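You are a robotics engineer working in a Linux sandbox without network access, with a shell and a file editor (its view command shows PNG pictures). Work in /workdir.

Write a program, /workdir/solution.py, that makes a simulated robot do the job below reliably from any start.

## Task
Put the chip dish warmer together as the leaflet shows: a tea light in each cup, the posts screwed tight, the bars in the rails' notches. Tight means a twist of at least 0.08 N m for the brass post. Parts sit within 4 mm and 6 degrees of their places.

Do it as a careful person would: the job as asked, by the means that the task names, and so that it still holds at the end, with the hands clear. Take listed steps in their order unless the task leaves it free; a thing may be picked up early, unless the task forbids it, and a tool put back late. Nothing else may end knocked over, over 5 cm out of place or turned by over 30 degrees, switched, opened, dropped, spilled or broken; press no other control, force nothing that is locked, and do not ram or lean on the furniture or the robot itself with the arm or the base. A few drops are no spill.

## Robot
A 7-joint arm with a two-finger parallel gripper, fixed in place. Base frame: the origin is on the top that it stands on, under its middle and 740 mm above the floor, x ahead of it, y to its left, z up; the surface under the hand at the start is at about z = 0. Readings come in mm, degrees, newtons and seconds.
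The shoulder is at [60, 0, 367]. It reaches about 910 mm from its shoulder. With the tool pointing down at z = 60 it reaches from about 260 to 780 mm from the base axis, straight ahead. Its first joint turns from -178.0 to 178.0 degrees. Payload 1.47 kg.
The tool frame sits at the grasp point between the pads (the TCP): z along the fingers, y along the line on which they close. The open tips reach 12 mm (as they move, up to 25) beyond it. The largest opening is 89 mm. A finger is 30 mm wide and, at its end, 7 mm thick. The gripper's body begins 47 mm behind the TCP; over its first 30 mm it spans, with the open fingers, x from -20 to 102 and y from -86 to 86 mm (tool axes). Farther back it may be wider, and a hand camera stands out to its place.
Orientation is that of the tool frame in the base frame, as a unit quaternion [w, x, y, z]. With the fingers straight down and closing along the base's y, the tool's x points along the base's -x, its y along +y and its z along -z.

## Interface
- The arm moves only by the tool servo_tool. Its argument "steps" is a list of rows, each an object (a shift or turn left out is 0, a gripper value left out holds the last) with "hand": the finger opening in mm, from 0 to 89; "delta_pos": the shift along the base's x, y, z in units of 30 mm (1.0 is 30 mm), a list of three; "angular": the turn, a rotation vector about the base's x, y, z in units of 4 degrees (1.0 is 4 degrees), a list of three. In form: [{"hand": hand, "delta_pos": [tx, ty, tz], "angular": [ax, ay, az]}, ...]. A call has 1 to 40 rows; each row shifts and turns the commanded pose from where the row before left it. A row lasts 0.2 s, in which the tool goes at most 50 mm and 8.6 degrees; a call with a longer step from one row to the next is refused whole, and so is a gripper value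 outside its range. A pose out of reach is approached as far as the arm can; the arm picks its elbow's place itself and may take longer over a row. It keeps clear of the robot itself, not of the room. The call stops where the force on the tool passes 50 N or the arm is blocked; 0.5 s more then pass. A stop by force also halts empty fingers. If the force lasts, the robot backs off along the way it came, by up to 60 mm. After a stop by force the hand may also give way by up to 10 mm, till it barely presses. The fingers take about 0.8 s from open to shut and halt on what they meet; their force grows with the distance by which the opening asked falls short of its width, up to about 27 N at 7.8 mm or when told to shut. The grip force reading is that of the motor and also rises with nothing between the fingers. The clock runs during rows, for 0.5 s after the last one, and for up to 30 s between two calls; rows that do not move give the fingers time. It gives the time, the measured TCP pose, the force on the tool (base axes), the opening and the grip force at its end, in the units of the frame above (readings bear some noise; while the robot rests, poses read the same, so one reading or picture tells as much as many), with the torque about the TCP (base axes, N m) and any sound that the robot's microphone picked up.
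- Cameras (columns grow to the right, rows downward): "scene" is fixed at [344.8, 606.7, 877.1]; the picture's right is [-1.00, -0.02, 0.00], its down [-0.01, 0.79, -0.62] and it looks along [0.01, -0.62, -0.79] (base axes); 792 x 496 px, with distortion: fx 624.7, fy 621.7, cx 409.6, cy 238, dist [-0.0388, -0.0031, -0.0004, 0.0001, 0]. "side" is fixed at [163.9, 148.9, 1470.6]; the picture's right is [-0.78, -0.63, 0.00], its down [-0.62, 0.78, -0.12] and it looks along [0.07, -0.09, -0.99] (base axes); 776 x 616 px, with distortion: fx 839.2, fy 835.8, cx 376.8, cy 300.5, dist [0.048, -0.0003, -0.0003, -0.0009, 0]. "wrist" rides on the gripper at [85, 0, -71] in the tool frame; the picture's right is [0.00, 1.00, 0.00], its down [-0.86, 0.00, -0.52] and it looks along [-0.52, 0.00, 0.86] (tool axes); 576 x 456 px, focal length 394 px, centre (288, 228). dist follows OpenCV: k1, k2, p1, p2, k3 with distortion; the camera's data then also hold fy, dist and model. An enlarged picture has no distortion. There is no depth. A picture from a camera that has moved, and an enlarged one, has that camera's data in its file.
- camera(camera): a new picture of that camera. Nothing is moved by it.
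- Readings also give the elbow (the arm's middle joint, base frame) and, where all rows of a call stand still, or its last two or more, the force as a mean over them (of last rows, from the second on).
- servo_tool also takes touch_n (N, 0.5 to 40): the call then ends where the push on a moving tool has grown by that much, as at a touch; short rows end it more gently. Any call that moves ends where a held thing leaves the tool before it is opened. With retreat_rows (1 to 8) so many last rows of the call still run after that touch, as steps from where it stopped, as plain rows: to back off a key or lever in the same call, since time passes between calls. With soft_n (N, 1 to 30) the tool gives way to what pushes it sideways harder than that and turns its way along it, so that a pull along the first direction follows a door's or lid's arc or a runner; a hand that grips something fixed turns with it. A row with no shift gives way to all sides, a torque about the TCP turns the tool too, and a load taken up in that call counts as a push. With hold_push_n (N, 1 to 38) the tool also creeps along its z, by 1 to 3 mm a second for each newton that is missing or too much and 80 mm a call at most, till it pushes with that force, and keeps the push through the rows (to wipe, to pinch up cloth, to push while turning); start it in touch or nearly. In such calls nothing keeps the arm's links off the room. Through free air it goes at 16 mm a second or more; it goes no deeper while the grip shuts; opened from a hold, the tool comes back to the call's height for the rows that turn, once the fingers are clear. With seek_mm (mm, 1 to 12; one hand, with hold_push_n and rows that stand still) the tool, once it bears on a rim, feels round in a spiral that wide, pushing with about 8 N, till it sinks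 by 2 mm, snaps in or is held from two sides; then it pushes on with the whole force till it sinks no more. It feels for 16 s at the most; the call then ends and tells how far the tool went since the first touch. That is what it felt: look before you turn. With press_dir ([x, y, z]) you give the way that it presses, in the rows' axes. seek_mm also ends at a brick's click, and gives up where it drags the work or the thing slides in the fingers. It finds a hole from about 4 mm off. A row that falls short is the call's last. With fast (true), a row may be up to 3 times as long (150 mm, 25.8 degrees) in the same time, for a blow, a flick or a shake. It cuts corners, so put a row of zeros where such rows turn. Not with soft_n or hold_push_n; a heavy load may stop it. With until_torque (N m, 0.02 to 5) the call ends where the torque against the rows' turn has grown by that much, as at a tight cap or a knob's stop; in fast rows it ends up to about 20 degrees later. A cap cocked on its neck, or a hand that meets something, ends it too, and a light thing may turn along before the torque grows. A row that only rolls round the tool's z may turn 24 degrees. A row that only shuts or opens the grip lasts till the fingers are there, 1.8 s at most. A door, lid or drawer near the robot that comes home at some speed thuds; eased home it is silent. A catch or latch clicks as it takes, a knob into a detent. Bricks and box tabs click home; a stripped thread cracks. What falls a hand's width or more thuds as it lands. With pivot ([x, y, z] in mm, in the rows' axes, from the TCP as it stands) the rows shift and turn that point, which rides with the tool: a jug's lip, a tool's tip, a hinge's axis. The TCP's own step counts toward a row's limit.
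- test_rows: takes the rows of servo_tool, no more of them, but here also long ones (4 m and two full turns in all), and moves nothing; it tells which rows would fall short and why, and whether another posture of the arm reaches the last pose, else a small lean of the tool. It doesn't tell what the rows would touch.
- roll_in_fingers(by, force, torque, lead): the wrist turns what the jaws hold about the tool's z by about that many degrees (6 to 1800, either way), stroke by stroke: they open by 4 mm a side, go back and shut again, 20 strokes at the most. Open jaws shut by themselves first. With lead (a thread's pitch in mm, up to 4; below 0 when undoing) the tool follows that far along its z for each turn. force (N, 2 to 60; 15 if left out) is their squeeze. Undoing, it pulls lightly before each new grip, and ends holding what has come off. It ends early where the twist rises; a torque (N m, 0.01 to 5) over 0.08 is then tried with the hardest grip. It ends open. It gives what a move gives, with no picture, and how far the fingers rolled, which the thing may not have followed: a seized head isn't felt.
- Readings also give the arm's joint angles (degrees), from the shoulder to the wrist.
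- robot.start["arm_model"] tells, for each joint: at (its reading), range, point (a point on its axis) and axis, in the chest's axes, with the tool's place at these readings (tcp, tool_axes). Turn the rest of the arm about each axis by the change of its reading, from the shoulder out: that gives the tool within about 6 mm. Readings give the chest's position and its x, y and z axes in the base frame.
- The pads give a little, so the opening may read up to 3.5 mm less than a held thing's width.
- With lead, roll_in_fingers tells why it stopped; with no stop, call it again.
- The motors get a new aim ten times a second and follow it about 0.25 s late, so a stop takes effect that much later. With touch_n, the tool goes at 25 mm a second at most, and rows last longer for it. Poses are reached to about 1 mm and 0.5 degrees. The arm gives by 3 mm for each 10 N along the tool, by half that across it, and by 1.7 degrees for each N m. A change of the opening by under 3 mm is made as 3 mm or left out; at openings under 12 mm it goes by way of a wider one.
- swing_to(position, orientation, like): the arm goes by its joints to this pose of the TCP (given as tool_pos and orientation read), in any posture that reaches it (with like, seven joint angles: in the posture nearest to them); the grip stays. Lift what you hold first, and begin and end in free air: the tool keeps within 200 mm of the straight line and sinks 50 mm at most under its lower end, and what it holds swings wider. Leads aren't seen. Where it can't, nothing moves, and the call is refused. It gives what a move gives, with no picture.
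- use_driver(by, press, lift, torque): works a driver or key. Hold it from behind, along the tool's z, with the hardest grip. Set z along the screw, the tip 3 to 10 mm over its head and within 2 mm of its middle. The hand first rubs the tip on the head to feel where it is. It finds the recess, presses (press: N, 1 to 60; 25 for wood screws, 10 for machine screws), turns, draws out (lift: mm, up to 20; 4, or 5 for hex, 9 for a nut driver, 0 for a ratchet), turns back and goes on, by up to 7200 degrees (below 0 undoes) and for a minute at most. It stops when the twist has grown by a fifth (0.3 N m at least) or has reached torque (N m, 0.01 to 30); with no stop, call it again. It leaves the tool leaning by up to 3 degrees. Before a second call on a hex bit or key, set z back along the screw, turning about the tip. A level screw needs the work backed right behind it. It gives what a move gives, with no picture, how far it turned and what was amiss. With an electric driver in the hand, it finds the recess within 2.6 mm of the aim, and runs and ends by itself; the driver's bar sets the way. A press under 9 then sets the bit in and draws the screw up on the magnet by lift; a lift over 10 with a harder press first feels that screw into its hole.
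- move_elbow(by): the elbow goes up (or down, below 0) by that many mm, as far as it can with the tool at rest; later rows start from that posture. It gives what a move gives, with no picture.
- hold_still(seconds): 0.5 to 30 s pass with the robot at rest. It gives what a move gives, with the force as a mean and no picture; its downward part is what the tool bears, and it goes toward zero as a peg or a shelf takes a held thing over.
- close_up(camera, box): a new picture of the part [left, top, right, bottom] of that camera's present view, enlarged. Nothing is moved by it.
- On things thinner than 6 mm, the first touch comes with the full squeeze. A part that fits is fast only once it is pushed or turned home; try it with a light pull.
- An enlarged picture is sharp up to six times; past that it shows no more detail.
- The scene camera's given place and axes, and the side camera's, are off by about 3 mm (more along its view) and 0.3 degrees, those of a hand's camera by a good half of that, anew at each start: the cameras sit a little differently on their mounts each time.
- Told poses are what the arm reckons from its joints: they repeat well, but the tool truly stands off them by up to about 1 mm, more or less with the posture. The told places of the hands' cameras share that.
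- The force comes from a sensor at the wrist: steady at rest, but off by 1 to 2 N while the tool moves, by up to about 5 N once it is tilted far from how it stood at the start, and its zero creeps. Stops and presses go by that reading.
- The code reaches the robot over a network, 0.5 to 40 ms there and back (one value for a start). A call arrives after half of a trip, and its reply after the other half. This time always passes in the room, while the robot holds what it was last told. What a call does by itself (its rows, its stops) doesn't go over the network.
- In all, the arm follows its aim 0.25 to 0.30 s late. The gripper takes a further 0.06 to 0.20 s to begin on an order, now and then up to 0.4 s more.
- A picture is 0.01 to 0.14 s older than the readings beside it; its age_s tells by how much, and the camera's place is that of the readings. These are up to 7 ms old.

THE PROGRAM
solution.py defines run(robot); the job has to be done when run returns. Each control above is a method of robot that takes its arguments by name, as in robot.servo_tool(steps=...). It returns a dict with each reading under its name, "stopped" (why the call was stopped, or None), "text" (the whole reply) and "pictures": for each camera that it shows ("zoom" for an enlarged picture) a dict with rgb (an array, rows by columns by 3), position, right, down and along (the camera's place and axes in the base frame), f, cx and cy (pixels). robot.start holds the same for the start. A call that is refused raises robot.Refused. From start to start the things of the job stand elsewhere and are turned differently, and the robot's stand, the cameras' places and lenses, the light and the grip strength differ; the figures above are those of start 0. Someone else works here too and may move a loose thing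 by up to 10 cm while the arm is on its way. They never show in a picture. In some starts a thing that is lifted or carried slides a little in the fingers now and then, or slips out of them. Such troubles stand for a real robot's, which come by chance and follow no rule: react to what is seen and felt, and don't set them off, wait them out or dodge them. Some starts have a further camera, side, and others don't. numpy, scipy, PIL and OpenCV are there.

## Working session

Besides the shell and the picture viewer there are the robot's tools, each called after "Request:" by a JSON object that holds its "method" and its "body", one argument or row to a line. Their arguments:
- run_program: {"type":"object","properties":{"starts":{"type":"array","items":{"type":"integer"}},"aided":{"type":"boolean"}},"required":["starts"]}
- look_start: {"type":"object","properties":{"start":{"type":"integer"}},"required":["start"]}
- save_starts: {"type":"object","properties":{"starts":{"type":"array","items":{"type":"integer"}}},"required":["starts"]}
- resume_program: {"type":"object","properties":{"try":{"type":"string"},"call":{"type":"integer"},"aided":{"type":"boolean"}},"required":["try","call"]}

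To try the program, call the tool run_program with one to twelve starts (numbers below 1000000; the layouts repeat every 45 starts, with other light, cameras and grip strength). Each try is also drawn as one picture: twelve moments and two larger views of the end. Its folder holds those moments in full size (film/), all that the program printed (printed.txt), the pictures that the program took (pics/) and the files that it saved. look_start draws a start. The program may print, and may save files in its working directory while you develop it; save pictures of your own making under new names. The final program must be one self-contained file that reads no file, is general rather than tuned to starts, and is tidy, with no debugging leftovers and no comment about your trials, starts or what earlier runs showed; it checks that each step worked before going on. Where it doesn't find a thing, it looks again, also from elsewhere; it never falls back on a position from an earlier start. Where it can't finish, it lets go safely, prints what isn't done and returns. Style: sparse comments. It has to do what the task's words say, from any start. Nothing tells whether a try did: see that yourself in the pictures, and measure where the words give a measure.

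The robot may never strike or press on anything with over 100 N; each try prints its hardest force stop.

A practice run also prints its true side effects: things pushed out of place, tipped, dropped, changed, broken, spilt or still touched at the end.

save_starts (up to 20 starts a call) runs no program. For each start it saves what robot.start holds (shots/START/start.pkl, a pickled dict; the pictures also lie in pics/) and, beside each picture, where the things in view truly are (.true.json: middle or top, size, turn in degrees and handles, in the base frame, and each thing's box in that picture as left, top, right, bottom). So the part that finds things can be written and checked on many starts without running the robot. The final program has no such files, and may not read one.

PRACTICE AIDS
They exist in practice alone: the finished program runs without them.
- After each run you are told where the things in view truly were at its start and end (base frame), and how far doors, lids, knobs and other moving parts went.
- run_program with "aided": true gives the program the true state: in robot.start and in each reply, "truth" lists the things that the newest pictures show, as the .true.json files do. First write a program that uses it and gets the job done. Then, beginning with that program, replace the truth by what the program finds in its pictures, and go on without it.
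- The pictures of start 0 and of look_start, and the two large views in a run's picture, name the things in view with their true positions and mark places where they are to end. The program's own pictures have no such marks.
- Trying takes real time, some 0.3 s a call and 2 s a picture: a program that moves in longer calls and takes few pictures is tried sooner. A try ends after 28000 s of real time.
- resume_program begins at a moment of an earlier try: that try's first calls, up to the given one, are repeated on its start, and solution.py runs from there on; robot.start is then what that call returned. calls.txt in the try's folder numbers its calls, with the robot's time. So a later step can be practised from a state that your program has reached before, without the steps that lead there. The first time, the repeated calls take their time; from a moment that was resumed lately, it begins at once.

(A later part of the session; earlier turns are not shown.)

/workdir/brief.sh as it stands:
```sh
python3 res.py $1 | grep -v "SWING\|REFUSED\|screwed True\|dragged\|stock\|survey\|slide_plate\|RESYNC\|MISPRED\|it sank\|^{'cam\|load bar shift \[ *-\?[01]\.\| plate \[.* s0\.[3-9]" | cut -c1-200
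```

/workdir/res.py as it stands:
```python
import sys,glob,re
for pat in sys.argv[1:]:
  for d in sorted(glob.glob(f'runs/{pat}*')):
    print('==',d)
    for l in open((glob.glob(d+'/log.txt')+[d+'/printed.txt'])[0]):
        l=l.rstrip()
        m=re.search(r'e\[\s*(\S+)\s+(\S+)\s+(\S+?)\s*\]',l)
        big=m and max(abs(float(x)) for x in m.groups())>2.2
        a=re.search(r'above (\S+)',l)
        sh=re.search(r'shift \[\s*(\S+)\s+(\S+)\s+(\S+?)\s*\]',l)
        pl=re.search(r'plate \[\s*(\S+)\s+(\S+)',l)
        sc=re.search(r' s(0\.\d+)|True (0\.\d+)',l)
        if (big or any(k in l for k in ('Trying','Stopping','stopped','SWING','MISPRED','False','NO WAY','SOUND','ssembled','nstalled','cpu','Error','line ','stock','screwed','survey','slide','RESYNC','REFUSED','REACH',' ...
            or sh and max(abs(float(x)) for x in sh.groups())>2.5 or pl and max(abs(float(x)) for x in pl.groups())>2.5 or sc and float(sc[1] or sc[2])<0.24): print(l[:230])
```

```bash
cd /workdir; sh brief.sh 062 | head -120
```

```text
== runs/062_start233
All assembled.
== runs/062_start245
  #382 seated bar False 0.25 f1.00 [ 0.7  0.5 -0.1] [ 0.4 -0.1 -0.1]
All assembled.
== runs/062_start248
  #57 load cup shift [-0.6 -0.   4.9] [ 0.1 -0.4 -0. ]  w 44.8 s0.51 f0.98
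  #116 REACH [-84.  48.  80. 168. -77.  28. -27.] [134.0, -218.1, 556.0] out of reach, approached as far as the arm can: row 1 (row 1: the arm would meet the robot's body; short by 35.0 mm and 0.0 deg
  #316 servo_tool stopped: stopped in row 4: the held thing left the tool; the commanded pose is now the measured one [-0.7, -0.4, -0.8]
Trying again: stopped in row 4: the held thing left the tool; the commanded pose is now the measured one.
  #325 seated rail False 0.03 f0.00 [-0.   0.3  0.4] [ 0.1  0.3 -0.2]
Trying again: no way to take the rail.
  #344 seated rail False 0.03 f0.00 [ 0.4 -0.4 -0.3] [ 0.1  0.8 -0.9]
  #368 servo_tool stopped: stopped in row 4: the held thing left the tool; the commanded pose is now the measured one [0.0, -0.1, -0.2]
Trying again: stopped in row 4: the held thing left the tool; the commanded pose is now the measured one.
  #379 seated rail False 0.04 f0.00 [-0.3 -0.4  0. ] [ 0.2  0.7 -0.3]
Trying again: the rail is not where it was.
  #404 seated rail False 0.03 f0.00 [ 0.8 -0.   0. ] [-0.   0.4 -0.7]
Trying again: the rail is not where it was.
  #419 seated rail False 0.03 f0.00 [-0.4  0.1  0.3] [-0.1  0.6  0.1]
Trying again: the plate is not where it was.
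  #445 seated rail False 0.03 f0.00 [-0.7  0.   0.1] [0.  0.1 1. ]
  #486 seated bar True 0.23 f0.98 [ 0.7 -0.1  0.7] [-0.   0.1  0.2]
All assembled.
== runs/062_start278
Trying again: the cup is not where it was.
Trying again: stopped in row 10: the force on the tool changed by as much as was asked; the commanded pose now lies on the row's line, as far along as the tool got.
  #405 above 2.1 F [ 1.3 -1.1 -4.4] J [ 44.  70.  45.  83. -54. 122.  93.]
All assembled.
== runs/062_start290
  #95 above 3.7 F [-0.2 -1.1  1. ] J [-25.  37.  64. 150. -70.  36.  34.]
  #228 above 7.6 F [ 0.2 -0.3 -1.3] J [-56.  50.  74. 148. -77.  49.  49.]
  #247 refit post  s0.20 f0.56
Trying again: no way to take the post.
All assembled.
== runs/062_start293
  #336 seated bar True 0.23 f0.98 [0.5 1.  0.3] [-0.1 -0.1  0.3]
All assembled.
```

View /workdir/runs/062_start248/film.png

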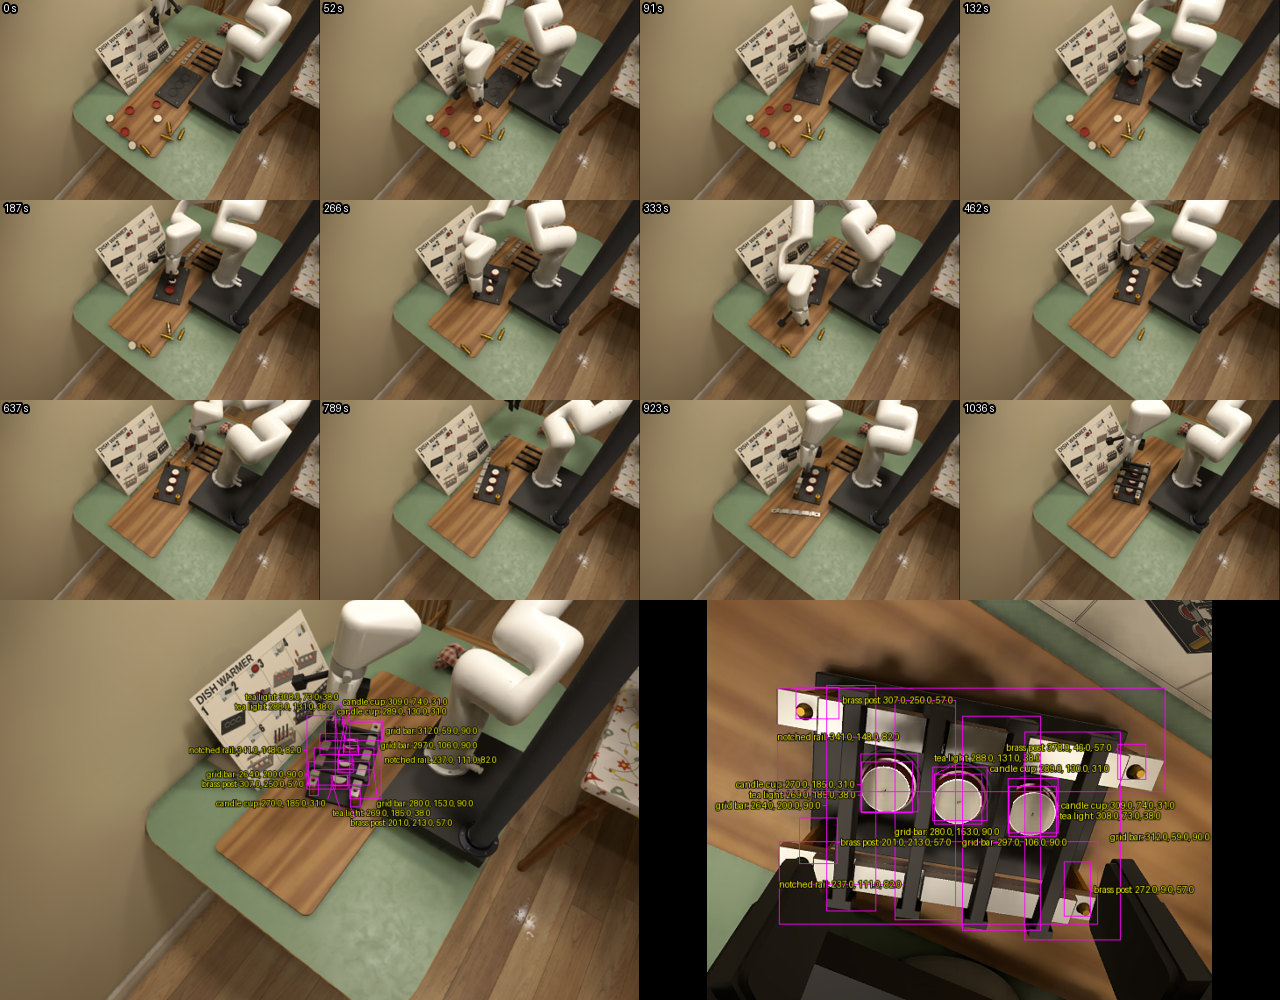

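```bash
cd /workdir && awk -F'#' '{n=$2+0} n>=305 && n<=470' runs/062_start248/log.txt | grep -v "^{'cam" | cut -c1-210 | head -130
```

```text
  #308 above 0.6 F [-0.1 -0.1 -2.1] J [111. -78. -95. 153. -89.  76. -26.]
  #310 seated rail True 0.48 f0.96 [0.1 0.8 0. ] [ 0.3  0.1 -0. ] 
-- #310 t=654 insert
  #312 refit rail  s0.38 f0.31 
  #315 picked rail at [ 410. -106.   18.] lean -20 twist -72 w 22.0 Fz -2.7
  #316 servo_tool stopped: stopped in row 4: the held thing left the tool; the commanded pose is now the measured one [-0.7, -0.4, -0.8]
  #325 plate [ 0.4 -0.  -0.2] 0.06 s0.44 f0.97
  #325 seated rail False 0.03 f0.00 [-0.   0.3  0.4] [ 0.1  0.3 -0.2] 
-- #325 t=678 recover
  #333 SWING True [ 97. -66. -46. 152. -44.  83.  41.] -> [ 31. -35. -43. 142. -25.  68.  22.] off 3.0 2s w88
  #335 refit rail  s0.49 f0.83 
  #344 plate [-0.1 -0.6 -0.1] 0.04 s0.44 f0.97
  #344 seated rail False 0.03 f0.00 [ 0.4 -0.4 -0.3] [ 0.1  0.8 -0.9] 
-- #344 t=720 recover
  #346 refit rail  s0.48 f0.86 
  #351 RESYNC [-1.  -2.5 -3. ] [-0.2 -0.3 -0.3] [ 128.  -17. -143.  148.  -31.   21.  105.]
  #353 refit rail  s0.69 f0.74 
  #359 SWING True [ 113.   23. -134.  134.   19.   63.   59.] -> [  85.   60. -121.  138.   48.   86.  -43.] off 1.0 3s w0
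  #361 refit rail  s0.58 f0.65 
  #363 SWING True [  87.   38. -116.  131.   36.   72. -136.] -> [-72. -34.  42. 142.  24.  68. -21.] off 4.0 4s w38
  #365 refit rail  s0.47 f0.60 
  #367 picked rail at [ 432. -159.   11.] lean 0 twist -68 w 16.0 Fz -2.5
  #368 servo_tool stopped: stopped in row 4: the held thing left the tool; the commanded pose is now the measured one [0.0, -0.1, -0.2]
  #371 SWING True [-91. -28.  62. 130.  27.  66.  46.] -> [-137.   51.  124.  139.  -41.   79.   37.] off 1.0 3s w25
  #379 plate [ 0.4  0.2 -0.2] -0.05 s0.43 f0.97
  #379 seated rail False 0.04 f0.00 [-0.3 -0.4  0. ] [ 0.2  0.7 -0.3] 
-- #379 t=797 recover
  #381 refit rail  s0.45 f0.76 
  #386 RESYNC [-2.5  1.6 -3.8] [-0.3  0.1 -0.1] [-89.  36.  53. 133. -53.  36.  36.]
  #388 refit rail  s0.48 f0.89 
  #393 RESYNC [-0.5 -0.4 -2.2] [0.1 0.1 0.1] [-79.  32.  49. 134. -47.  33.  66.]
  #404 plate [-0.5  0.5 -0.1] 0.02 s0.45 f0.97
  #404 seated rail False 0.03 f0.00 [ 0.8 -0.   0. ] [-0.   0.4 -0.7] 
-- #404 t=846 recover
  #406 SWING True [-114.   53.  148.  157.  -30.   64.   26.] -> [  2. -28. -27. 142. -14.  64.  12.] off 1.0 5s w89
  #413 SWING True [  1. -11. -33. 136. -11.  34.   8.] -> [ 50. -50. -56. 140. -41.  78.  36.] off 2.0 2s w89
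  #419 plate [0.4 0.5 0. ] -0.09 s0.45 f0.97
  #419 seated rail False 0.03 f0.00 [-0.4  0.1  0.3] [-0.1  0.6  0.1] 
-- #419 t=876 recover
  #421 SWING True [ 77. -58. -39. 156. -39.  70.  34.] -> [ 48. -53. -57. 139. -43.  80.  38.] off 1.0 2s w89
  #422 RESYNC [-0.7 -2.   0. ] [ 0.1 -0.1  0.2] [ 104.  -37. -127.  136.  -88.   43.  126.]
  #424 refit rail  s0.57 f0.96 
  #426 picked rail at [ 457. -197.    8.] lean 20 twist -52 w 22.0 Fz -1.7
  #428 load rail shift [-0.  -0.  -0.1] [-0.  -0.2  0.1]  w 22.0 s0.50 f0.78
  #430 REFUSED swing_to it found no way there; nothing moved
  #430 SWING False [ 94. -55. -31. 154. -35.  96. 152.] -> [ 94. -55. -31. 154. -35.  96. 152.] off 152.0 0s w22
  #430 REFUSED swing_to it found no way there; nothing moved
  #430 SWING False [ 94. -55. -31. 154. -35.  96. 152.] -> [ 94. -55. -31. 154. -35.  96. 152.] off 152.0 0s w22
  #430 REFUSED swing_to it found no way there; nothing moved
  #430 SWING False [ 94. -55. -31. 154. -35.  96. 152.] -> [ 94. -55. -31. 154. -35.  96. 152.] off 154.0 0s w22
  #430 REFUSED swing_to it found no way there; nothing moved
  #430 SWING False [ 94. -55. -31. 154. -35.  96. 152.] -> [ 94. -55. -31. 154. -35.  96. 152.] off 152.0 0s w22
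  #430 REFUSED swing_to it found no way there; nothing moved
  #430 SWING False [ 94. -55. -31. 154. -35.  96. 152.] -> [ 94. -55. -31. 154. -35.  96. 152.] off 154.0 0s w22
  #430 REFUSED swing_to it found no way there; nothing moved
  #430 SWING False [ 94. -55. -31. 154. -35.  96. 152.] -> [ 94. -55. -31. 154. -35.  96. 152.] off 152.0 0s w22
  #430 REFUSED swing_to it found no way there; nothing moved
  #430 SWING False [ 94. -55. -31. 154. -35.  96. 152.] -> [ 94. -55. -31. 154. -35.  96. 152.] off 159.0 0s w22
  #430 REFUSED swing_to it found no way there; nothing moved
  #430 SWING False [ 94. -55. -31. 154. -35.  96. 152.] -> [ 94. -55. -31. 154. -35.  96. 152.] off 165.0 0s w22
  #431 SWING True [ 94. -55. -31. 154. -35.  96. 152.] -> [142. -66. -59. 138. -52.  91.  46.] off 4.0 3s w22
  #433 load rail shift [-0.   0.1  0. ] [-0.  -0.1  0.1]  w 22.0 s0.47 f0.72
  #435 above 0.2 F [ 0.1 -0.3 -1. ] J [ 162.  -65. -112.  148. -117.   62.  108.]
-- #436 t=918 set down
  #445 plate [ 0.4 -0.3 -0.1] 0.04 s0.46 f0.97
  #445 seated rail False 0.03 f0.00 [-0.7  0.   0.1] [0.  0.1 1. ] 
-- #445 t=926 recover
  #447 SWING True [ 96. -74. -48. 153. -53.  86.  46.] -> [ 95. -30. -33. 142. -18.  65.  16.] off 4.0 2s w89
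  #449 refit rail  s0.45 f0.41 
  #451 picked rail at [255. 330.  18.] lean -20 twist -29 w 22.0 Fz -2.2
  #453 load rail shift [0.2 0.1 0. ] [ 0.  -0.1  0.1]  w 22.0 s0.38 f0.63
  #453 plate [-1.8 -0.1  0. ] -0.33 s0.77 f0.98
  #458 above 1.3 F [ 0.5 -0.2 -1.8] J [ 88. -11. -46. 170. -47.  37. -22.]
  #460 seated rail True 0.45 f0.69 [ 0.1 -0.3  1.2] [-0.  -0.  -0.4] 
-- #460 t=950 insert
  #462 SWING True [ 88. -48. -25. 153. -30.  90. -31.] -> [ 21. -63. -59. 138. -50.  88.  45.] off 2.0 2s w37
  #464 refit bar  s0.53 f0.94 
  #466 picked bar at [ 205. -233.   18.] lean 0 twist 58 w 10.0 Fz -2.4
  #468 load bar shift [ 0.4 -0.1  0. ] [-0. -0. -0.]  w 10.0 s0.27 f1.00
  #468 plate [ 1. -0.  0.] 0.37 s0.42 f0.98
```

```bash
cd /workdir && awk -F'#' '{n=$2+0} n>=160 && n<=185' runs/062_start278/log.txt | cut -c1-210 | head -50; echo; awk -F'#' '{n=$2+0} n>=235 && n<=270' runs/062_start290/log.txt | cut -c1-210 | head -50; grep -h "screwed\|stopped\|REACH" runs/062_start2{33,45,78,90}/log.txt | cut -c1-170 | grep -v "as was asked\|torque" | head -40
```

```text
  #161 seated post True 0.51 f0.88 [ 1.3 -0.4  0.6] [ 0.  -0.1 -0.1] 
-- #161 t=294 insert
  #163 refit post  s0.65 f0.97 pin 0.65
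  #165 SWING True [-19.  66. 116. 140. -70.  74.  49.] -> [-27.  52. 124. 140. -42.  79.  37.] off 1.0 1s w89
  #167 refit post  s0.50 f0.94 s0.63 f0.96 pin 0.63
  #171 SWING True [-14.  35. 125. 149. -88.  80. 124.] -> [-22.  68. 121. 138. -53.  92.  47.] off 2.0 2s w37
  #179 plate [ 0.3 -0.8 -0.2] 0.42 s0.49 f0.98
-- #179 t=320 recover
  #181 refit post  s0.61 f0.97 pin 0.61
  #183 SWING True [ -2.  72. 112. 132. -77.  80.  50.] -> [107. -26. -15. 142.  -7.  63.   6.] off 4.0 4s w89
  #185 refit post  s0.47 f0.92 s0.59 f0.97 pin 0.64

  #243 screwed True -168:0.01 240:0.02 -238:0.00 240:0.02 -241:0.02 240:0.02 -240:0.02 240:0.03 -240:0.01 240:-0.08!J-9 6:0.11 6:0.15 6:0.21 39:0.01 [-55.  52.  73. 147. -80.  50.  48.] elbow 533
  #245 seated post True 0.44 f0.85 [ 0.8 -0.8 -0.3] [-0.3 -0.2 -0.1] 
-- #245 t=517 insert
  #247 refit post  s0.20 f0.56 
  #256 plate [ 0.7 -1.6 -0.1] 0.44 s0.44 f0.99
-- #256 t=529 recover
  #258 refit post  s0.60 f0.95 pin 0.59
  #260 SWING True [-20.  60. 118. 143. -65.  67.  47.] -> [108. -26. -15. 142.  -8.  63.   7.] off 4.0 4s w89
  #262 refit post  s0.43 f0.93 s0.60 f0.95 pin 0.59
  #264 picked post at [100. 429.  14.] lean 59 twist -117 w 22.0 Fz -1.7
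  #266 load post shift [ 0.5  0.1 -0.1] [-0. -0.  0.]  w 22.0 s0.62 f0.84
  #268 above -0.2 F [-0.3 -0.6  0.4] J [ 34.  60.  40.  93. -14.  78.  36.]
-- #269 t=560 set down
  #270 REFUSED swing_to it found no way there; nothing moved
  #270 SWING False [ 32.  42.  48.  78.  -3. 110.  39.] -> [ 32.  42.  48.  78.  -3. 110.  39.] off 169.0 0s w37
  #270 REFUSED swing_to it found no way there; nothing moved
  #270 SWING False [ 32.  42.  48.  78.  -3. 110.  39.] -> [ 32.  42.  48.  78.  -3. 110.  39.] off 169.0 0s w37
  #148 screwed True -158:0.00 240:0.01 -236:0.00 240:0.00 -240:-0.01 240:-0.01 -241:0.00 240:0.01 -240:0.00 240:-0.08!J-13 6:0.13 6:0.13 6:0.40 34:-0.01 [-15.  58.  68. 1
  #190 screwed True -167:-0.01 240:0.00 -239:-0.01 240:0.00 -241:-0.01 240:0.00 -240:-0.01 240:0.01 -240:-0.01 240:-0.12!J-13 6:0.12 6:0.19 48:0.00 [-17.  61.  75. 144. -
  #233 screwed True -176:-0.01 240:-0.03 -239:-0.01 240:0.00 -240:-0.01 240:0.01 -240:-0.01 240:-0.03 -240:0.00 240:-0.09!J-12 6:0.10 6:0.12 6:0.42 51:0.00 [-59.  56.  74
  #281 screwed True -183:0.00 240:0.01 -240:-0.01 240:0.01 -240:-0.01 240:0.01 -240:0.00 240:-0.01 -240:-0.01 240:-0.11!J-16 6:0.13 6:0.13 6:0.24 61:0.00 [ 102.  -56. -10
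  #155 screwed True -169:0.00 240:0.02 -239:0.00 240:0.02 -240:0.00 240:0.02 -240:0.00 240:0.00 -240:0.00 240:-0.12!J-10 6:0.14 6:0.20 48:0.00 [-14.  65.  73. 131. -80.  
  #201 screwed True -173:-0.01 240:0.01 -240:0.00 240:0.02 -240:0.00 240:0.00 -240:0.01 240:0.02 -240:0.00 240:-0.09!J-10 6:0.13 6:0.32 52:0.00 [-16.  62.  76. 146. -86. 
  #242 screwed True -166:0.01 240:0.02 -238:-0.01 240:0.01 -240:0.00 240:0.02 -240:-0.01 240:0.01 -240:0.00 240:-0.07!J-15 6:0.12 6:0.13 6:0.19 44:0.01 [-55.  51.  72. 14
  #298 screwed True -172:0.00 240:0.01 -240:0.00 240:0.01 -241:0.01 240:0.00 -240:0.00 240:0.03 -240:0.00 240:-0.09!J-13 6:0.15 6:0.13 6:0.29 48:0.00 [ 107.  -42. -100.  
  #159 screwed True -176:0.00 240:0.01 -240:0.01 240:-0.01 -240:0.00 240:0.02 -240:0.00 240:0.02 -240:0.00 240:-0.11!J-15 6:0.11 6:0.12 6:0.18 53:0.00 [-19.  72.  76. 128
  #222 screwed True -166:0.01 240:0.00 -239:0.01 240:0.01 -240:0.01 240:0.02 -240:0.00 240:0.01 -240:0.00 240:-0.02!J-15 6:0.11 6:0.12 6:0.22 43:0.00 [-17.  61.  75. 144.
  #266 screwed True -169:0.01 240:0.02 -240:0.02 240:0.03 -240:0.01 240:0.02 -240:0.02 240:0.02 -240:0.01 240:-0.09!J-14 6:0.13 6:0.31 51:0.02 [-60.  57.  74. 147. -83.  
  #316 screwed True -167:0.01 240:0.04 -240:0.02 240:0.01 -240:0.01 240:0.01 -241:0.02 240:0.01 -240:0.02 240:-0.04!J5 6:0.13 6:0.14 6:0.33 24:0.02 [ 106.  -44. -100.  16
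  #151 screwed True -173:0.01 240:0.02 -239:0.00 240:0.00 -240:0.00 240:0.02 -240:0.01 240:0.01 -240:0.01 240:-0.05!J-16 6:0.09 6:0.11 6:0.29 52:0.00 [-14.  63.  72. 130.
  #201 screwed True -170:0.00 240:0.01 -239:0.01 240:0.03 -241:0.01 240:0.03 -240:0.00 240:0.03 -240:0.01 240:-0.08!J-10 6:0.06 6:0.13 6:0.14 6:0.26 37:0.02 [-16.  63.  7
  #229 servo_tool stopped: stopped in row 3: it sank and bears again, or is held from two sides; the commanded pose is now the measured o [0.6, -0.2, 0.5]
  #243 screwed True -168:0.01 240:0.02 -238:0.00 240:0.02 -241:0.02 240:0.02 -240:0.02 240:0.03 -240:0.01 240:-0.08!J-9 6:0.11 6:0.15 6:0.21 39:0.01 [-55.  52.  73. 147. 
  #306 screwed True -178:0.01 240:0.01 -240:0.02 240:0.00 -241:0.01 240:0.02 -240:0.01 240:0.03 -240:0.02 240:-0.08!J-13 6:0.15 6:0.17 6:0.15 6:0.08 6:0.21 42:0.01 [ 105.
```

```bash
cd /workdir; cat src/a_geom.py src/b_shapes.py src/c_parts.py
```

```text
"""Puts the chip dish warmer together: cups, tea lights, posts, rails, bars.

Parts are found and measured with the wrist camera by fitting their outlines to the pictures.
Lengths are in mm and angles in degrees, in the base frame unless said otherwise.
"""
import collections
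import contextlib
import copy
import functools
import itertools
import math

import cv2
import numpy as np
from scipy.spatial.transform import Rotation

X, Y, Z = np.eye(3)
TABLE_TOP, BOARD_TOP, PLATE_TOP = 0.0, 10.0, 24.0
SHOULDER = np.array([60.0, 0.0, 367.0])


class Setback(Exception):
    """A step did not work; another go may."""


# ---------------------------------------------------------------- geometry

def first(entry):
    return entry[0]


def unit(v):
    return v / np.maximum(np.linalg.norm(v, axis=-1, keepdims=True), 1e-9)


def wrap(degrees, period=360.0):
    return (degrees + period / 2) % period - period / 2


def turn(axis, degrees=1.0):
    return cv2.Rodrigues(math.radians(degrees) * np.asarray(axis, float))[0]


def turn_vector(R):
    return np.degrees(Rotation.from_matrix(R).as_rotvec())


def angle_between(a, b):
    return math.degrees(math.atan2(np.linalg.norm(np.cross(a, b)), np.dot(a, b)))


def turn_between(a, b):
    return turn(unit(np.cross(a, b)), angle_between(a, b))


def heading(v):
    return math.degrees(math.atan2(v[1], v[0]))


def across(v):
    return math.hypot(v[0], v[1])


class Pose:
    def __init__(self, p=(0, 0, 0), R=np.eye(3)):
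        self.p, self.R = np.array(p, float), np.array(R, float)

    def __mul__(self, other):
        return Pose(self(other.p), self.R @ other.R)

    def __call__(self, points):
        return np.asarray(points, float) @ self.R.T + self.p

    def local(self, points):
        return (np.asarray(points, float) - self.p) @ self.R

    def inv(self):
        return Pose(-self.p @ self.R, self.R.T)

    def shifted(self, by):
        return Pose(self.p + by, self.R)

    def at_height(self, z):
        return Pose((*self.p[:2], z), self.R)

    def turned(self, axis, degrees):
        return Pose(self.p, turn(axis, degrees) @ self.R)

    def near(self, other, mm, degrees):
        return (np.linalg.norm(self.p - other.p) <= mm
                and np.linalg.norm(turn_vector(self.R @ other.R.T)) <= degrees)


def flat(x, y, z, yaw=0.0):
    return Pose((x, y, z), turn(Z, yaw))


def facing(yaw, lean=0.0):
    """The tool pointing down with its camera toward `yaw`; a positive lean raises the camera's side."""
    return turn(Z, yaw) @ turn(X, 180) @ turn(Y, lean)


def yaw_of(R):
    return math.degrees(math.atan2(R[1, 0] + R[0, 1], R[0, 0] - R[1, 1]))


def twist_of(tool):
    """How far the camera is turned from pointing away from the robot."""
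    return wrap(yaw_of(tool.R) - heading(tool.p - SHOULDER))


# ---------------------------------------------------------------- shapes

def circle(radius, z, x=0.0, y=0.0, n=32):
    a = np.linspace(0, 2 * np.pi, n, endpoint=False)
    return np.stack([x + radius * np.cos(a), y + radius * np.sin(a), np.full(n, float(z))], 1)


def rectangle(x0, x1, y0, y1, z):
    return np.array([(x0, y0, z), (x1, y0, z), (x1, y1, z), (x0, y1, z)], float)


class Box:
    def __init__(self, x0, x1, y0, y1, z0, z1):
        self.low, self.high = np.array([x0, y0, z0], float), np.array([x1, y1, z1], float)
        self.corners = np.vstack([rectangle(x0, x1, y0, y1, z) for z in (z0, z1)])

    def distance(self, points):
        q = np.maximum(self.low - points, points - self.high).T
        x, y, z = np.maximum(q, 0)
        return np.sqrt(x * x + y * y + z * z) + np.minimum(np.maximum(np.maximum(q[0], q[1]), q[2]), 0)

    def skin(self, step):
        axes = [np.linspace(a, b, int((b - a) / step) + 2) for a, b in zip(self.low, self.high)]
        grid = np.stack(np.meshgrid(*axes), -1).reshape(-1, 3)
        return grid[self.distance(grid) > -1e-6]


class Cylinder:
    def __init__(self, radius, z0, z1, x=0.0, y=0.0, chamfer=0.0, taper=0.0):
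        self.radius, self.z0, self.z1, self.x, self.y = radius, z0, z1, x, y
        rings = [(radius, z0), (radius, z1 - taper)] + [(radius - chamfer, z1)] * (taper > 0)
        self.corners = np.vstack([circle(r, z, x, y) for r, z in rings])

    def distance(self, points):
        side = np.hypot(points[..., 0] - self.x, points[..., 1] - self.y) - self.radius
        end = np.maximum(self.z0 - points[..., 2], points[..., 2] - self.z1)
        return np.hypot(np.maximum(side, 0), np.maximum(end, 0)) + np.minimum(np.maximum(side, end), 0)

    def skin(self, step):
        heights = np.linspace(self.z0, self.z1, int((self.z1 - self.z0) / step) + 2)
        n = max(8, int(2 * np.pi * self.radius / step))
        return np.vstack([circle(self.radius, z, self.x, self.y, n) for z in heights])


class Shape:
    """Convex solids, the hulls that make up the coloured outline, and marks that show from above or from under it.
    Of a hollow shape's marks, the later ones show only through the first. A polished shape shows its colour only
    on top; its `flanks` take the hulls' place when it lies on its side."""

    def __init__(self, name, colour, solids, hulls=None, marks=(), under=(), hollow=False, flanks=None):
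        self.name, self.colour, self.solids = name, colour, solids
        self.marks, self.under, self.hollow, self.flanks = marks, under, hollow, flanks
        self.hulls = [s.corners for s in solids] if hulls is None else hulls
        self.corners = np.vstack([s.corners for s in solids])
        self.radius = np.linalg.norm(self.corners, axis=1).max()
        self.bounds = Box(*np.stack([self.corners.min(0), self.corners.max(0)], 1).ravel())

    def distance(self, points):
        return np.min([s.distance(points) for s in self.solids], axis=0)

    def hulls_at(self, pose):
        slope = pose.R[2, 1]
        return self.flanks[int(slope > 0)] if self.flanks and abs(slope) > 0.75 else self.hulls

    def skin(self):
        return np.vstack([s.skin(7) for s in self.solids])


NOTCHES = (-75.0, -25.0, 25.0, 75.0)
RINGS = (-60.0, 0.0, 60.0)
STUD_X, STUD_Y, STUD_HEIGHT = 108.0, 56.0, 12.0
STUDS = [(i * STUD_X, j * STUD_Y) for i in (1, -1) for j in (-1, 1)]
TEETH = [(-19.2, 19.2), (-69.2, -30.8), (30.8, 69.2), (-98, -80.8), (80.8, 98)]
GAPS = [(-125, -98), (98, 125)] + [(x - 5.8, x + 5.8) for x in NOTCHES]

CUP = Shape("cup", "red", [Cylinder(23, -7, 7)], marks=[circle(20, 5.6), circle(19.9, -3.2)], hollow=True)
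LIGHT = Shape("tea light", "pale", [Cylinder(19, -9.5, 9.5)], hulls=[circle(18.9, 9.5)])
BARREL = Shape("barrel", "brass", [Cylinder(10.8, -32.5, 17.5)])
PIN = Shape("pin", "brass", [Cylinder(4.3, 17.5, 32.5, chamfer=1.9, taper=4)])
POST = Shape("post", "brass", BARREL.solids + PIN.solids,
             marks=[circle(10.8, 17.5), PIN.corners], under=[circle(10.8, -32.5), circle(3.3, -32.5)])
END_FOR_END = Pose((0, 0, -15), turn(X, 180))
RAIL = Shape("rail", "pale", [Box(a, b, -11, 11, -8, 8) for a, b in TEETH] + [Box(-125, 125, -11, 11, -8, 0)],
             hulls=[rectangle(a + 1.3, b - 1.3, -11, 11, 8) for a, b in TEETH]
             + [rectangle(a, b, -11, 11, 0) for a, b in GAPS],
             marks=[circle(5, 0, x) for x in (-STUD_X, STUD_X)],
             flanks=[[Box(a, b, y, y, -8, top).corners for spans, top in ((TEETH, 8), (GAPS, 0)) for a, b in spans]
                     for y in (-11, 11)])
BAR = Shape("bar", "dark", [Box(-69, 69, -4.9, 4.9, -7.7, 7.7)]
            + [Box(x - 3.9, x + 3.9, -8.9, 8.9, -7.7, 7.7) for x in (-73, 73)])
# From close by, the tops of a bar's heads show even against the dark plate.
CLOSE_UP = {BAR: Shape("bar", "dark", BAR.solids, marks=[head.corners[4:] for head in BAR.solids[1:]])}
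RAIL_SEATS = [flat(0, y, 58) for y in (-STUD_Y, STUD_Y)]
BOTH_RAILS = Shape("rails", "pale", RAIL.solids, hulls=[seat(hull) for seat in RAIL_SEATS for hull in RAIL.hulls],
                   marks=[seat(mark) for seat in RAIL_SEATS for mark in RAIL.marks])
STUD = Shape("stud", "pale", [Cylinder(2.9, 0, STUD_HEIGHT, chamfer=0.9, taper=1.8)], marks=[circle(2, STUD_HEIGHT)])
PLATE = Shape("plate", "dark",
              [Box(-125, 125, -75, 75, -14, 0)] + [Cylinder(3, 0, STUD_HEIGHT, x, y) for x, y in STUDS],
              hulls=[Box(-125, 125, -75, 75, -11, 0).corners], marks=[STUD.corners + (x, y, 0) for x, y in STUDS])
PLATE_FACE = Shape("plate", "dark", PLATE.solids,
                   hulls=[rectangle(-125.1, 125.1, -75.1, 75.1, -1.2)], marks=PLATE.marks)
WARMER = Shape("warmer", None, [Box(-125, 125, -75, 75, -14, 74)])

# The board and what stands behind it are given in the frame of the plate as it is first seen.
BOARD = Shape("board", "wood", [Box(-400, 400, -170, 130, -BOARD_TOP, 0)])
LEAFLET = Shape("leaflet", None, [Box(-212, 212, -8, 0, 0, 305)])
LEAFLET_PLACE = Pose((0, -193, -BOARD_TOP), turn(X, 30))
WALL = Shape("wall", None, [Box(-2000, 2000, -500, -400, -50, 1500)])
STAND = Shape("stand", None, [Box(-130, 135, -130, 205, 70, 95), Cylinder(116, 0, 70),
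                              Cylinder(64, 95, 110, 60), Cylinder(55, 95, 300, 60)])


def tip_depth(width):
    """How far the finger tips reach beyond the TCP; the fingers swing on 55 mm links."""
    return math.sqrt(55.0 ** 2 - (width / 2 - 9) ** 2) - 30.1


def mirrored(x, y0, y1, z0, z1):
    return [Box(-x, x, y0, y1, z0, z1), Box(-x, x, -y1, -y0, z0, z1)]


@functools.lru_cache(None)
def fingers(width):
    y, tip = width / 2, tip_depth(width)
    blades, ribs = mirrored(15.5, y, y + 8, tip - 41, tip), mirrored(8, y + 8, y + 14.5, tip - 41, tip - 7)
    pivots = mirrored(15, y + 3, y + 23, tip - 54, tip - 41)
    return Shape("fingers", None, blades + ribs + pivots)


@functools.lru_cache(None)
def hand_skin(width):
    """Points on the hand and the wrist, each with the room that it needs."""
    knuckle = 54 + 0.36 * width
    body = (mirrored(14, 30, knuckle, -78, -38) + mirrored(12, width / 2 + 10, knuckle - 12, -40, -28)
            + [Box(-24, 24, -50, 50, -77, -47), Box(-38, 38, -50, 50, -150, -77), Box(-65, -20, -18, 18, -135, -77),
               Box(66, 104, -16, 16, -102, -56), Cylinder(55, -300, -150)])
    near, far = fingers(width).skin, np.vstack([s.skin(18) for s in body])
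    return np.vstack([near, far]), np.repeat([1.0, 7.0], [len(near), len(far)])


# The open fingers as the wrist camera sees them; they tell how that camera sits on its mount.
OPEN_TIPS = Shape("finger tips", "dark", [Box(-15, 15, -52, 52, -30, 12)], hulls=[
    np.array([(i * x, side * y, z) for x, y, tip in ((13.5, 44.1, 9.95), (14.5, 46.8, 11.3), (14.5, 52.4, 11.3))
              for i in (-1, 1) for z in (-30, tip)]) for side in (-1, 1)])
```

```bash
cd /workdir && cat src/d_vision.py src/e_room.py
```

```text
# ---------------------------------------------------------------- vision

def ramp(value, low, high):
    return np.clip((value - low) / (high - low), 0, 1)


def cross2(a, b):
    return a[..., 0] * b[..., 1] - a[..., 1] * b[..., 0]


def sample(image, uv):
    uv = np.asarray(uv, np.float32)
    return cv2.remap(image, uv[..., 0], uv[..., 1], cv2.INTER_LINEAR, borderMode=cv2.BORDER_REPLICATE)


def stencil(size, outlines):
    mask = np.zeros(size, np.uint8)
    for uv in outlines:
        hull = cv2.convexHull(np.round(np.clip(uv, -9000, 9000) * 16).astype(np.int32))
        cv2.fillConvexPoly(mask, hull, 1, shift=4)
    return mask


def grown(mask, by):
    return cv2.dilate(mask, cv2.getStructuringElement(cv2.MORPH_ELLIPSE, (2 * by + 1, 2 * by + 1)))


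def closed(mask, size):
    return cv2.morphologyEx(mask, cv2.MORPH_CLOSE, np.ones((size, size), np.uint8))


def camera_of(picture):
    axes = np.column_stack([picture[k] for k in ("right", "down", "along")])
    return Pose(picture["position"], Rotation.from_matrix(axes).as_matrix())


def neutral(a, b):
    return ramp(a, 0.15, 0.08) * ramp(b - a, 0.22, 0.14)


def brass(light, a, b):
    """Yellow, and the highlights that it encloses."""
    yellow = ramp(b - 0.3 * a, 0.42, 0.65)
    return closed(np.maximum(yellow, closed(yellow, 25) * ramp(light + b - a, 5.2, 5.35)), 5)


# Each takes a pixel's log brightness, log red/green and log green/blue, and gives 0 to 1.
COLOURS = {
    "red": lambda light, a, b: ramp(a - b, 0.05, 0.25) * ramp(a, 0.15, 0.3),
    "brass": brass,
    "pale": lambda light, a, b: neutral(a, b) * ramp(light, 4.1, 4.5),
    "dark": lambda light, a, b: np.maximum(neutral(a, b) * ramp(light, 5.2, 4.9),
                                           ramp(light + 1.5 * b, 4.25, 3.95) * ramp(a, -0.12, -0.04)),
    "wood": lambda light, a, b: ramp(a, 0.05, 0.15) * ramp(b, 0.08, 0.2),
}


class View:
    """One picture with its camera; `open` marks the pixels that nothing known hides."""

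    def __init__(self, picture, camera, cast=(0.08, 0.11)):
        self.camera = camera
        self.focal = np.array([picture["f"], picture.get("fy", picture["f"])], float)
        self.centre = np.array([picture["cx"], picture["cy"]], float) - 0.5
        self.dist = picture.get("dist")
        self.rgb = cv2.GaussianBlur(picture["rgb"].astype(np.float32), (0, 0), 0.8)
        logs = np.log(self.rgb + 6)
        self.tone = np.dstack([logs.mean(2), logs[..., 0] - logs[..., 1] - cast[0],
                               logs[..., 1] - logs[..., 2] - cast[1]]).astype(np.float32)
        self.open = np.zeros(logs.shape[:2], np.float32)
        self.open[2:-2, 2:-2] = 1
        self.colours = {}

    def project(self, points):
        c = self.camera.local(points)
        xy = c[..., :2] / np.maximum(c[..., 2:], 5.0)
        if self.dist is not None:
            r2 = np.minimum((xy ** 2).sum(-1, keepdims=True), 1.5)
            xy = xy * (1 + r2 * (self.dist[0] + r2 * self.dist[1]))
        return xy * self.focal + self.centre

    def covered(self, placed):
        """The pixels in which these (shape, pose) pairs show."""
        outlines = []
        for shape, pose in placed:
            for solid in shape.solids:
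                points = pose(solid.corners)
                if self.camera.local(points)[:, 2].min() < 20:
                    points = pose(solid.skin(max(10, shape.radius / 15)))
                    points = points[self.camera.local(points)[:, 2] > 20]
                if len(points):
                    outlines.append(self.project(points))
        return stencil(self.open.shape, outlines)

    def without(self, placed, margin=2):
        view = copy.copy(self)
        view.open = self.open * (1 - grown(self.covered(placed), margin))
        return view

    def discounting(self, placed, colour):
        """The same view with this colour faded where the things that are placed account for it."""
        known = np.zeros(self.open.shape, bool)
        for shape, pose in sorted(placed, key=lambda pair: pair[1].p[2]):
            known[self.covered([(shape, pose)]) > 0] = shape.colour == colour
        view = copy.copy(self)
        view.colours = {colour: np.where(known, np.float32(0.2), 1) * self.colour(colour)}
        return view

    def sees(self, points):
        return sample(self.open, self.project(points)[None])[0] > 0.99

    def colour(self, name):
        if name not in self.colours:
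            self.colours[name] = COLOURS[name](*np.moveaxis(self.tone, 2, 0)).astype(np.float32)
        return self.colours[name]

    def at_height(self, point, z):
        """The point at height z that shows in the same place."""
        ray = point - self.camera.p
        return self.camera.p + ray * (z - self.camera.p[2]) / ray[2]


def outside(points, loop):
    return (cross2(np.roll(loop, -1, 0) - loop, points[:, None] - loop) < 0).any(1)


def outline(shape, pose, view):
    """Points on the visible edges, their outward normals in the picture and which lie on the silhouette."""
    eye = pose.local(view.camera.p)[2]
    marks = [m for m in shape.marks if eye > m[0, 2]] + [m for m in shape.under if eye < m[0, 2]]
    hulls, loops = shape.hulls_at(pose), []
    for corners in hulls + marks:
        points = pose(corners)
        uv = view.project(points)
        order = cv2.convexHull(uv.astype(np.float32), returnPoints=False).ravel()
        loops.append((points[order], uv[order]))
    found = []
    for i, (points, uv) in enumerate(loops):
        side = np.roll(uv, -1, 0) - uv
        along = np.roll(points, -1, 0) - points
        ends = np.concatenate([[0], np.cumsum(np.linalg.norm(along, axis=1))])
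        step = np.clip(ends[-1] / 70, 0.8, 3)
        at = np.arange(step / 2, max(ends[-1], step), step)
        k = np.minimum(np.searchsorted(ends, at, side="right"), len(points)) - 1
        spots = points[k] + unit(along[k]) * (at - ends[k])[:, None]
        normals = unit(side[k])[:, ::-1] * [1, -1]
        keep = view.sees(spots)
        if i < len(hulls):
            beyond = view.project(spots) + normals
            low, high = beyond.min(0), beyond.max(0)
            for j, (_, other) in enumerate(loops[:len(hulls)]):
                if j != i and (other.min(0) < high).all() and (other.max(0) > low).all():
                    keep &= outside(beyond, other)
        elif shape.hollow and i > len(hulls):
            keep &= ~outside(view.project(spots) + 2 * normals, loops[len(hulls)][1])
        found.append((spots[keep], normals[keep], np.full(keep.sum(), i < len(hulls))))
    return [np.concatenate(column) for column in zip(*found)]


def edge_offsets(shape, pose, view, reach):
    """For each outline point: how it moves with the pose, how far off the picture's edge is, and its strength."""
    spots, normals, outer = outline(shape, pose, view)
    if len(spots) == 0:
        return np.zeros((0, 6)), np.zeros(0), np.zeros(0)
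    c = view.camera.local(spots)
    scale = view.focal[0] / c[:, 2]
    span = int(np.clip(2 * reach * np.median(scale), 3, 40))
    steps = np.arange(-span - 3, span + 4)
    uv = view.project(spots)[:, None] + normals[:, None] * steps[:, None]
    tone, member, rgb = (sample(image, uv) for image in (view.tone, view.colour(shape.colour), view.rgb))
    jump = np.linalg.norm((tone[:, 4:-2] - tone[:, 2:-4]) * [1.0, 2.0, 1.5], axis=2)
    leaving = np.clip(member[:, :-6] + member[:, 1:-5] - member[:, 5:-1] - member[:, 6:], 0, 2) / 2
    strength = jump / (jump + 0.2) * np.where(outer[:, None], 0.3 + 0.7 * leaving, 0.6)
    strength *= sample(view.open, uv[:, 3:-3])
    steps = steps[3:-3]
    width = np.maximum(reach * scale, 1.2)[:, None]
    k = np.clip((strength * np.exp(-0.5 * (steps / width) ** 2)).argmax(1), 1, len(steps) - 2)
    rows = np.arange(len(k))
    weight = strength[rows, k]
    slope = np.linalg.norm(rgb[:, 4:-2] - rgb[:, 2:-4], axis=2)
    k = np.clip(k + np.argmax([slope[rows, k + d] for d in (-1, 0, 1)], axis=0) - 1, 1, len(steps) - 2)
    before, peak, after = (slope[rows, k + d] for d in (-1, 0, 1))
    fine = np.clip((after - before) / np.maximum(2 * (2 * peak - before - after), 1e-6), -0.5, 0.5)
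    push = np.column_stack([normals, -(normals * c[:, :2]).sum(1) / c[:, 2]]) @ view.camera.R.T
    return np.hstack([push, np.radians(np.cross(spots - pose.p, push))]), (steps[k] + fine) / scale, weight


def fit(shape, start, views, slack, frame=np.eye(3), reach=4.0):
    """Pulls the shape's outline onto the edges in the views. `slack` says how far the pose may stray
    from `start` along and about the axes of `frame`. Returns a score from 0 to 1 and the pose."""
    axes = np.kron(np.eye(2), frame)
    prior = axes @ np.diag(1 / np.array(slack, float) ** 2) @ axes.T
    pose = start
    for width in np.geomspace(reach, 0.5, 7):
        J, offset, strength = map(np.concatenate, zip(*[edge_offsets(shape, pose, v, width) for v in views]))
        if len(offset) < 12:
            return 0.0, start
        strayed = np.concatenate([pose.p - start.p, turn_vector(pose.R @ start.R.T)])
        step = np.zeros(6)
        for spread in (width, width / 2, width / 3):
            weight = strength / (1 + ((offset - J @ step) / max(spread, 0.35)) ** 2) ** 2 / max(width, 1.0) ** 2
            step = np.linalg.solve(J.T * weight @ J + prior, J.T * weight @ offset - prior @ strayed)
        pose = Pose(pose.p + step[:3], turn(step[3:]) @ pose.R)
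    return float(np.mean(strength * np.exp(-0.5 * ((offset - J @ step) / 0.7) ** 2))), pose


def best_fit(shape, starts, views, slack, **options):
    return max((fit(shape, start, views, slack, **options) for start in starts), key=lambda found: found[0])


def filled(shape, pose, views):
    """The share of the silhouette that has the shape's colour, and the largest share of it in one view."""
    hits = seen = share = 0.0
    for view in views:
        outlines = [view.project(pose(h)) for h in shape.hulls_at(pose)]
        area = stencil(view.open.shape, outlines) * view.open
        hits, seen = hits + (area * view.colour(shape.colour)).sum(), seen + area.sum()
        share = max(share, view.sees(pose(shape.skin)).mean())
    return hits / max(seen, 1.0), share


def blotches(view, colour, footprint, yaws, frame, extent, count, around=None):
    """Level poses in `frame` at which a patch of this colour has the footprint's outline."""
    cell = 2.0
    u, v = np.meshgrid(np.arange(*extent[:2], cell), np.arange(*extent[2:], cell))
    uv = view.project(frame(np.dstack([u, v, 0 * u])))
    known = sample(view.open, uv)
    if known.sum() < 100:
        return []
    left, top, width, height = cv2.boundingRect((known > 0).astype(np.uint8))
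    u, v, uv, known = (a[top:top + height, left:left + width] for a in (u, v, uv, known))
    inner = sample(view.colour(colour), uv)
    outer = 1 - inner if around is None else sample(view.colour(around), uv)
    inner, outer = (a * known + 0.5 * (1 - known) for a in (inner, outer))
    half = int(max(np.linalg.norm(f[:, :2], axis=1).max() for f in footprint) / cell) + 9
    best, best_yaw = np.zeros_like(inner), np.zeros_like(inner)
    for yaw in yaws:
        inside = stencil((2 * half + 1,) * 2, [flat(0, 0, 0, yaw)(f)[:, :2] / cell + half for f in footprint])
        rim = grown(inside, 7) - grown(inside, 3)
        means = [cv2.filter2D(image - 0.5, -1, (k / k.sum()).astype(np.float32), borderType=cv2.BORDER_CONSTANT) + 0.5
                 for image, k in ((inner, inside), (outer, rim))]
        score = means[0] * means[1]
        best_yaw[score > best] = yaw
        best = np.maximum(best, score)
    found = []
    while len(found) < count and best.max() > 0.3:
        k = np.unravel_index(best.argmax(), best.shape)
        spot = flat(u[k], v[k], 0, best_yaw[k])
        found.append(frame * spot)
        cv2.circle(best, (int(k[1]), int(k[0])), 6, 0, -1)
        best *= 1 - grown(stencil(best.shape, [(spot(f)[:, :2] - (u[0, 0], v[0, 0])) / cell for f in footprint]), 3)
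    return found


# ---------------------------------------------------------------- the room

class Thing:
    """A part; `seat` is its pose on the plate once it is installed."""

    def __init__(self, shape, pose, seat=None):
        self.shape, self.pose, self.seat = shape, pose, seat


class Room:
    def __init__(self, plate):
        self.plate = Thing(PLATE, plate)
        self.board = Pose((*plate.p[:2], BOARD_TOP), plate.R)
        self.things, self.failed_grasps, self.tried_seats = [], [], []

    def move_plate(self, pose):
        self.plate.pose = pose
        for thing in self.things:
            if thing.seat:
                thing.pose = pose * thing.seat

    def loose(self, shape):
        return [t for t in self.things if t.shape is shape and not t.seat]

    def installed(self, shape):
        return [(t.shape, t.pose) for t in self.things if t.shape is shape and t.seat]

    def placed(self, skip=()):
        return [(t.shape, t.pose) for t in [self.plate] + self.things if t not in skip]

    def fixtures(self):
        return [(STAND, Pose()), (LEAFLET, self.board * LEAFLET_PLACE), (WALL, self.board)]

    def headroom(self, points):
        """From each point to the nearest of the large obstacles."""
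        bulk = self.fixtures() + [(WARMER, self.plate.pose), (BOARD, self.board.shifted(30 * Z))]
        return np.min([shape.distance(pose.local(points)) for shape, pose in bulk], axis=0)

    def support(self, point):
        for shape, pose in ((PLATE, self.plate.pose), (BOARD, self.board)):
            if shape.solids[0].distance(pose.local(point) * [1, 1, 0] - Z) < 0:
                return pose.p[2]
        return TABLE_TOP

    def perch(self, shape, pose, axes):
        """How the shape comes to rest when it is let down from this level pose and may tip about these axes.
        None if no thing is under it."""
        body = pose(shape.skin)
        foot = body[:, 2].min()
        cloud = np.vstack([place(other.skin) for other, place in self.placed()])
        cloud = cloud[np.linalg.norm((cloud - pose.p)[:, :2], axis=1) < shape.radius]
        cloud = cloud[shape.distance(pose.local(cloud * [1, 1, 0] + (foot + 3) * Z)) < 0]
        if len(cloud) == 0:
            return None
        cloud = np.vstack([cloud, body[body[:, 2] < foot + 3] * [1, 1, 0] + BOARD_TOP * Z])
        tips = np.array([turn(axis, angle) for axis in axes for angle in range(-39, 40, 3)])
        heights = (((cloud - pose.p * [1, 1, 0]) @ tips[:, :, 2].T).max(0) + pose.p[2] - foot) / tips[:, 2, 2]
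        return Pose(pose.p, tips[heights.argmin()] @ pose.R).at_height(heights.min())

    def distance(self, points, skip=(), ground=True):
        """From each point to the nearest obstacle, up to 40 mm."""
        free = np.minimum(points[:, 2] - TABLE_TOP if ground else 40, np.full(len(points), 40.0))
        span = Box(*np.stack([points.min(0), points.max(0)], 1).ravel())
        obstacles = self.placed(skip) + self.fixtures() + [(BOARD, self.board)] * ground
        for gap, (shape, pose) in zip(span.distance(np.array([pose.p for _, pose in obstacles])), obstacles):
            if gap < shape.radius + 40:
                local = pose.local(points)
                close = shape.bounds.distance(local) < free
                if close.any():
                    free[close] = np.minimum(free[close], shape.distance(local[close]))
        return free

    def clearance(self, tools, width, skip=()):
        """The least spare room round the hand at these poses."""
        skin, needed = hand_skin(round(width))
        return (self.distance(np.vstack([t(skin) for t in tools]), skip) - np.tile(needed, len(tools))).min()


def wrist_of(tool):
    return tool((0, 0, -246)) - SHOULDER


def strain(tool):
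    """How awkward a pose is for the arm; infinite where it is out of reach."""
    wrist = wrist_of(tool)
    radius, span, twist = across(wrist), np.linalg.norm(wrist), abs(twist_of(tool))
    if radius < 197 or span > 710 or twist > 140 or tool.R[2, 2] > -0.3:
        return math.inf
    return (max(0, 255 - radius) / 30) ** 2 + (max(0, span - 600) / 40) ** 2 + (twist / 75) ** 2


def arcs(start, goal, height, bulge=0):
    """Paths that go round the robot from start to goal, not under `height` and `bulge` farther out."""
    a, b = start.p - SHOULDER, goal.p - SHOULDER
    sweep = wrap(heading(b) - heading(a))
    spin = sweep + twist_of(goal) - twist_of(start)
    tilt = turn_vector(turn(Z, -spin) @ goal.R @ start.R.T)
    length = math.hypot(math.radians(sweep) * (max(across(a), across(b)) + bulge), across(b) - across(a))
    n = int(max(length / 47, math.hypot(spin, np.linalg.norm(tilt)) / 8)) + 1
    poses = []
    for t in np.linspace(0, 1, n + 1):
        p = turn(Z, heading(a) + t * sweep) @ X * (across(a) + t * (across(b) - across(a)) + bulge) + SHOULDER
        p[2] = max(height, start.p[2] + t * (goal.p[2] - start.p[2]))
        poses.append(Pose(p, turn(Z, t * spin) @ turn(tilt, t) @ start.R))
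    top = poses[0].p[2]
    vias = [start.at_height(top)] + [poses[0].at_height(min(top, start.p[2] + bulge / 2))] * (bulge > 0)
    return [[via] + poses + [goal.at_height(poses[-1].p[2]), goal] for via in vias]


def in_steps(start, path, mm, degrees=8.4):
    poses = []
    for a, b in zip([start] + path, path):
        shift, spin = b.p - a.p, turn_vector(b.R @ a.R.T)
        n = math.ceil(max(np.linalg.norm(shift) / mm, np.linalg.norm(spin) / degrees) - 1e-3)
        poses += [Pose(a.p + shift * k / n, turn(spin, k / n) @ a.R) for k in range(1, n + 1)]
    return poses
```

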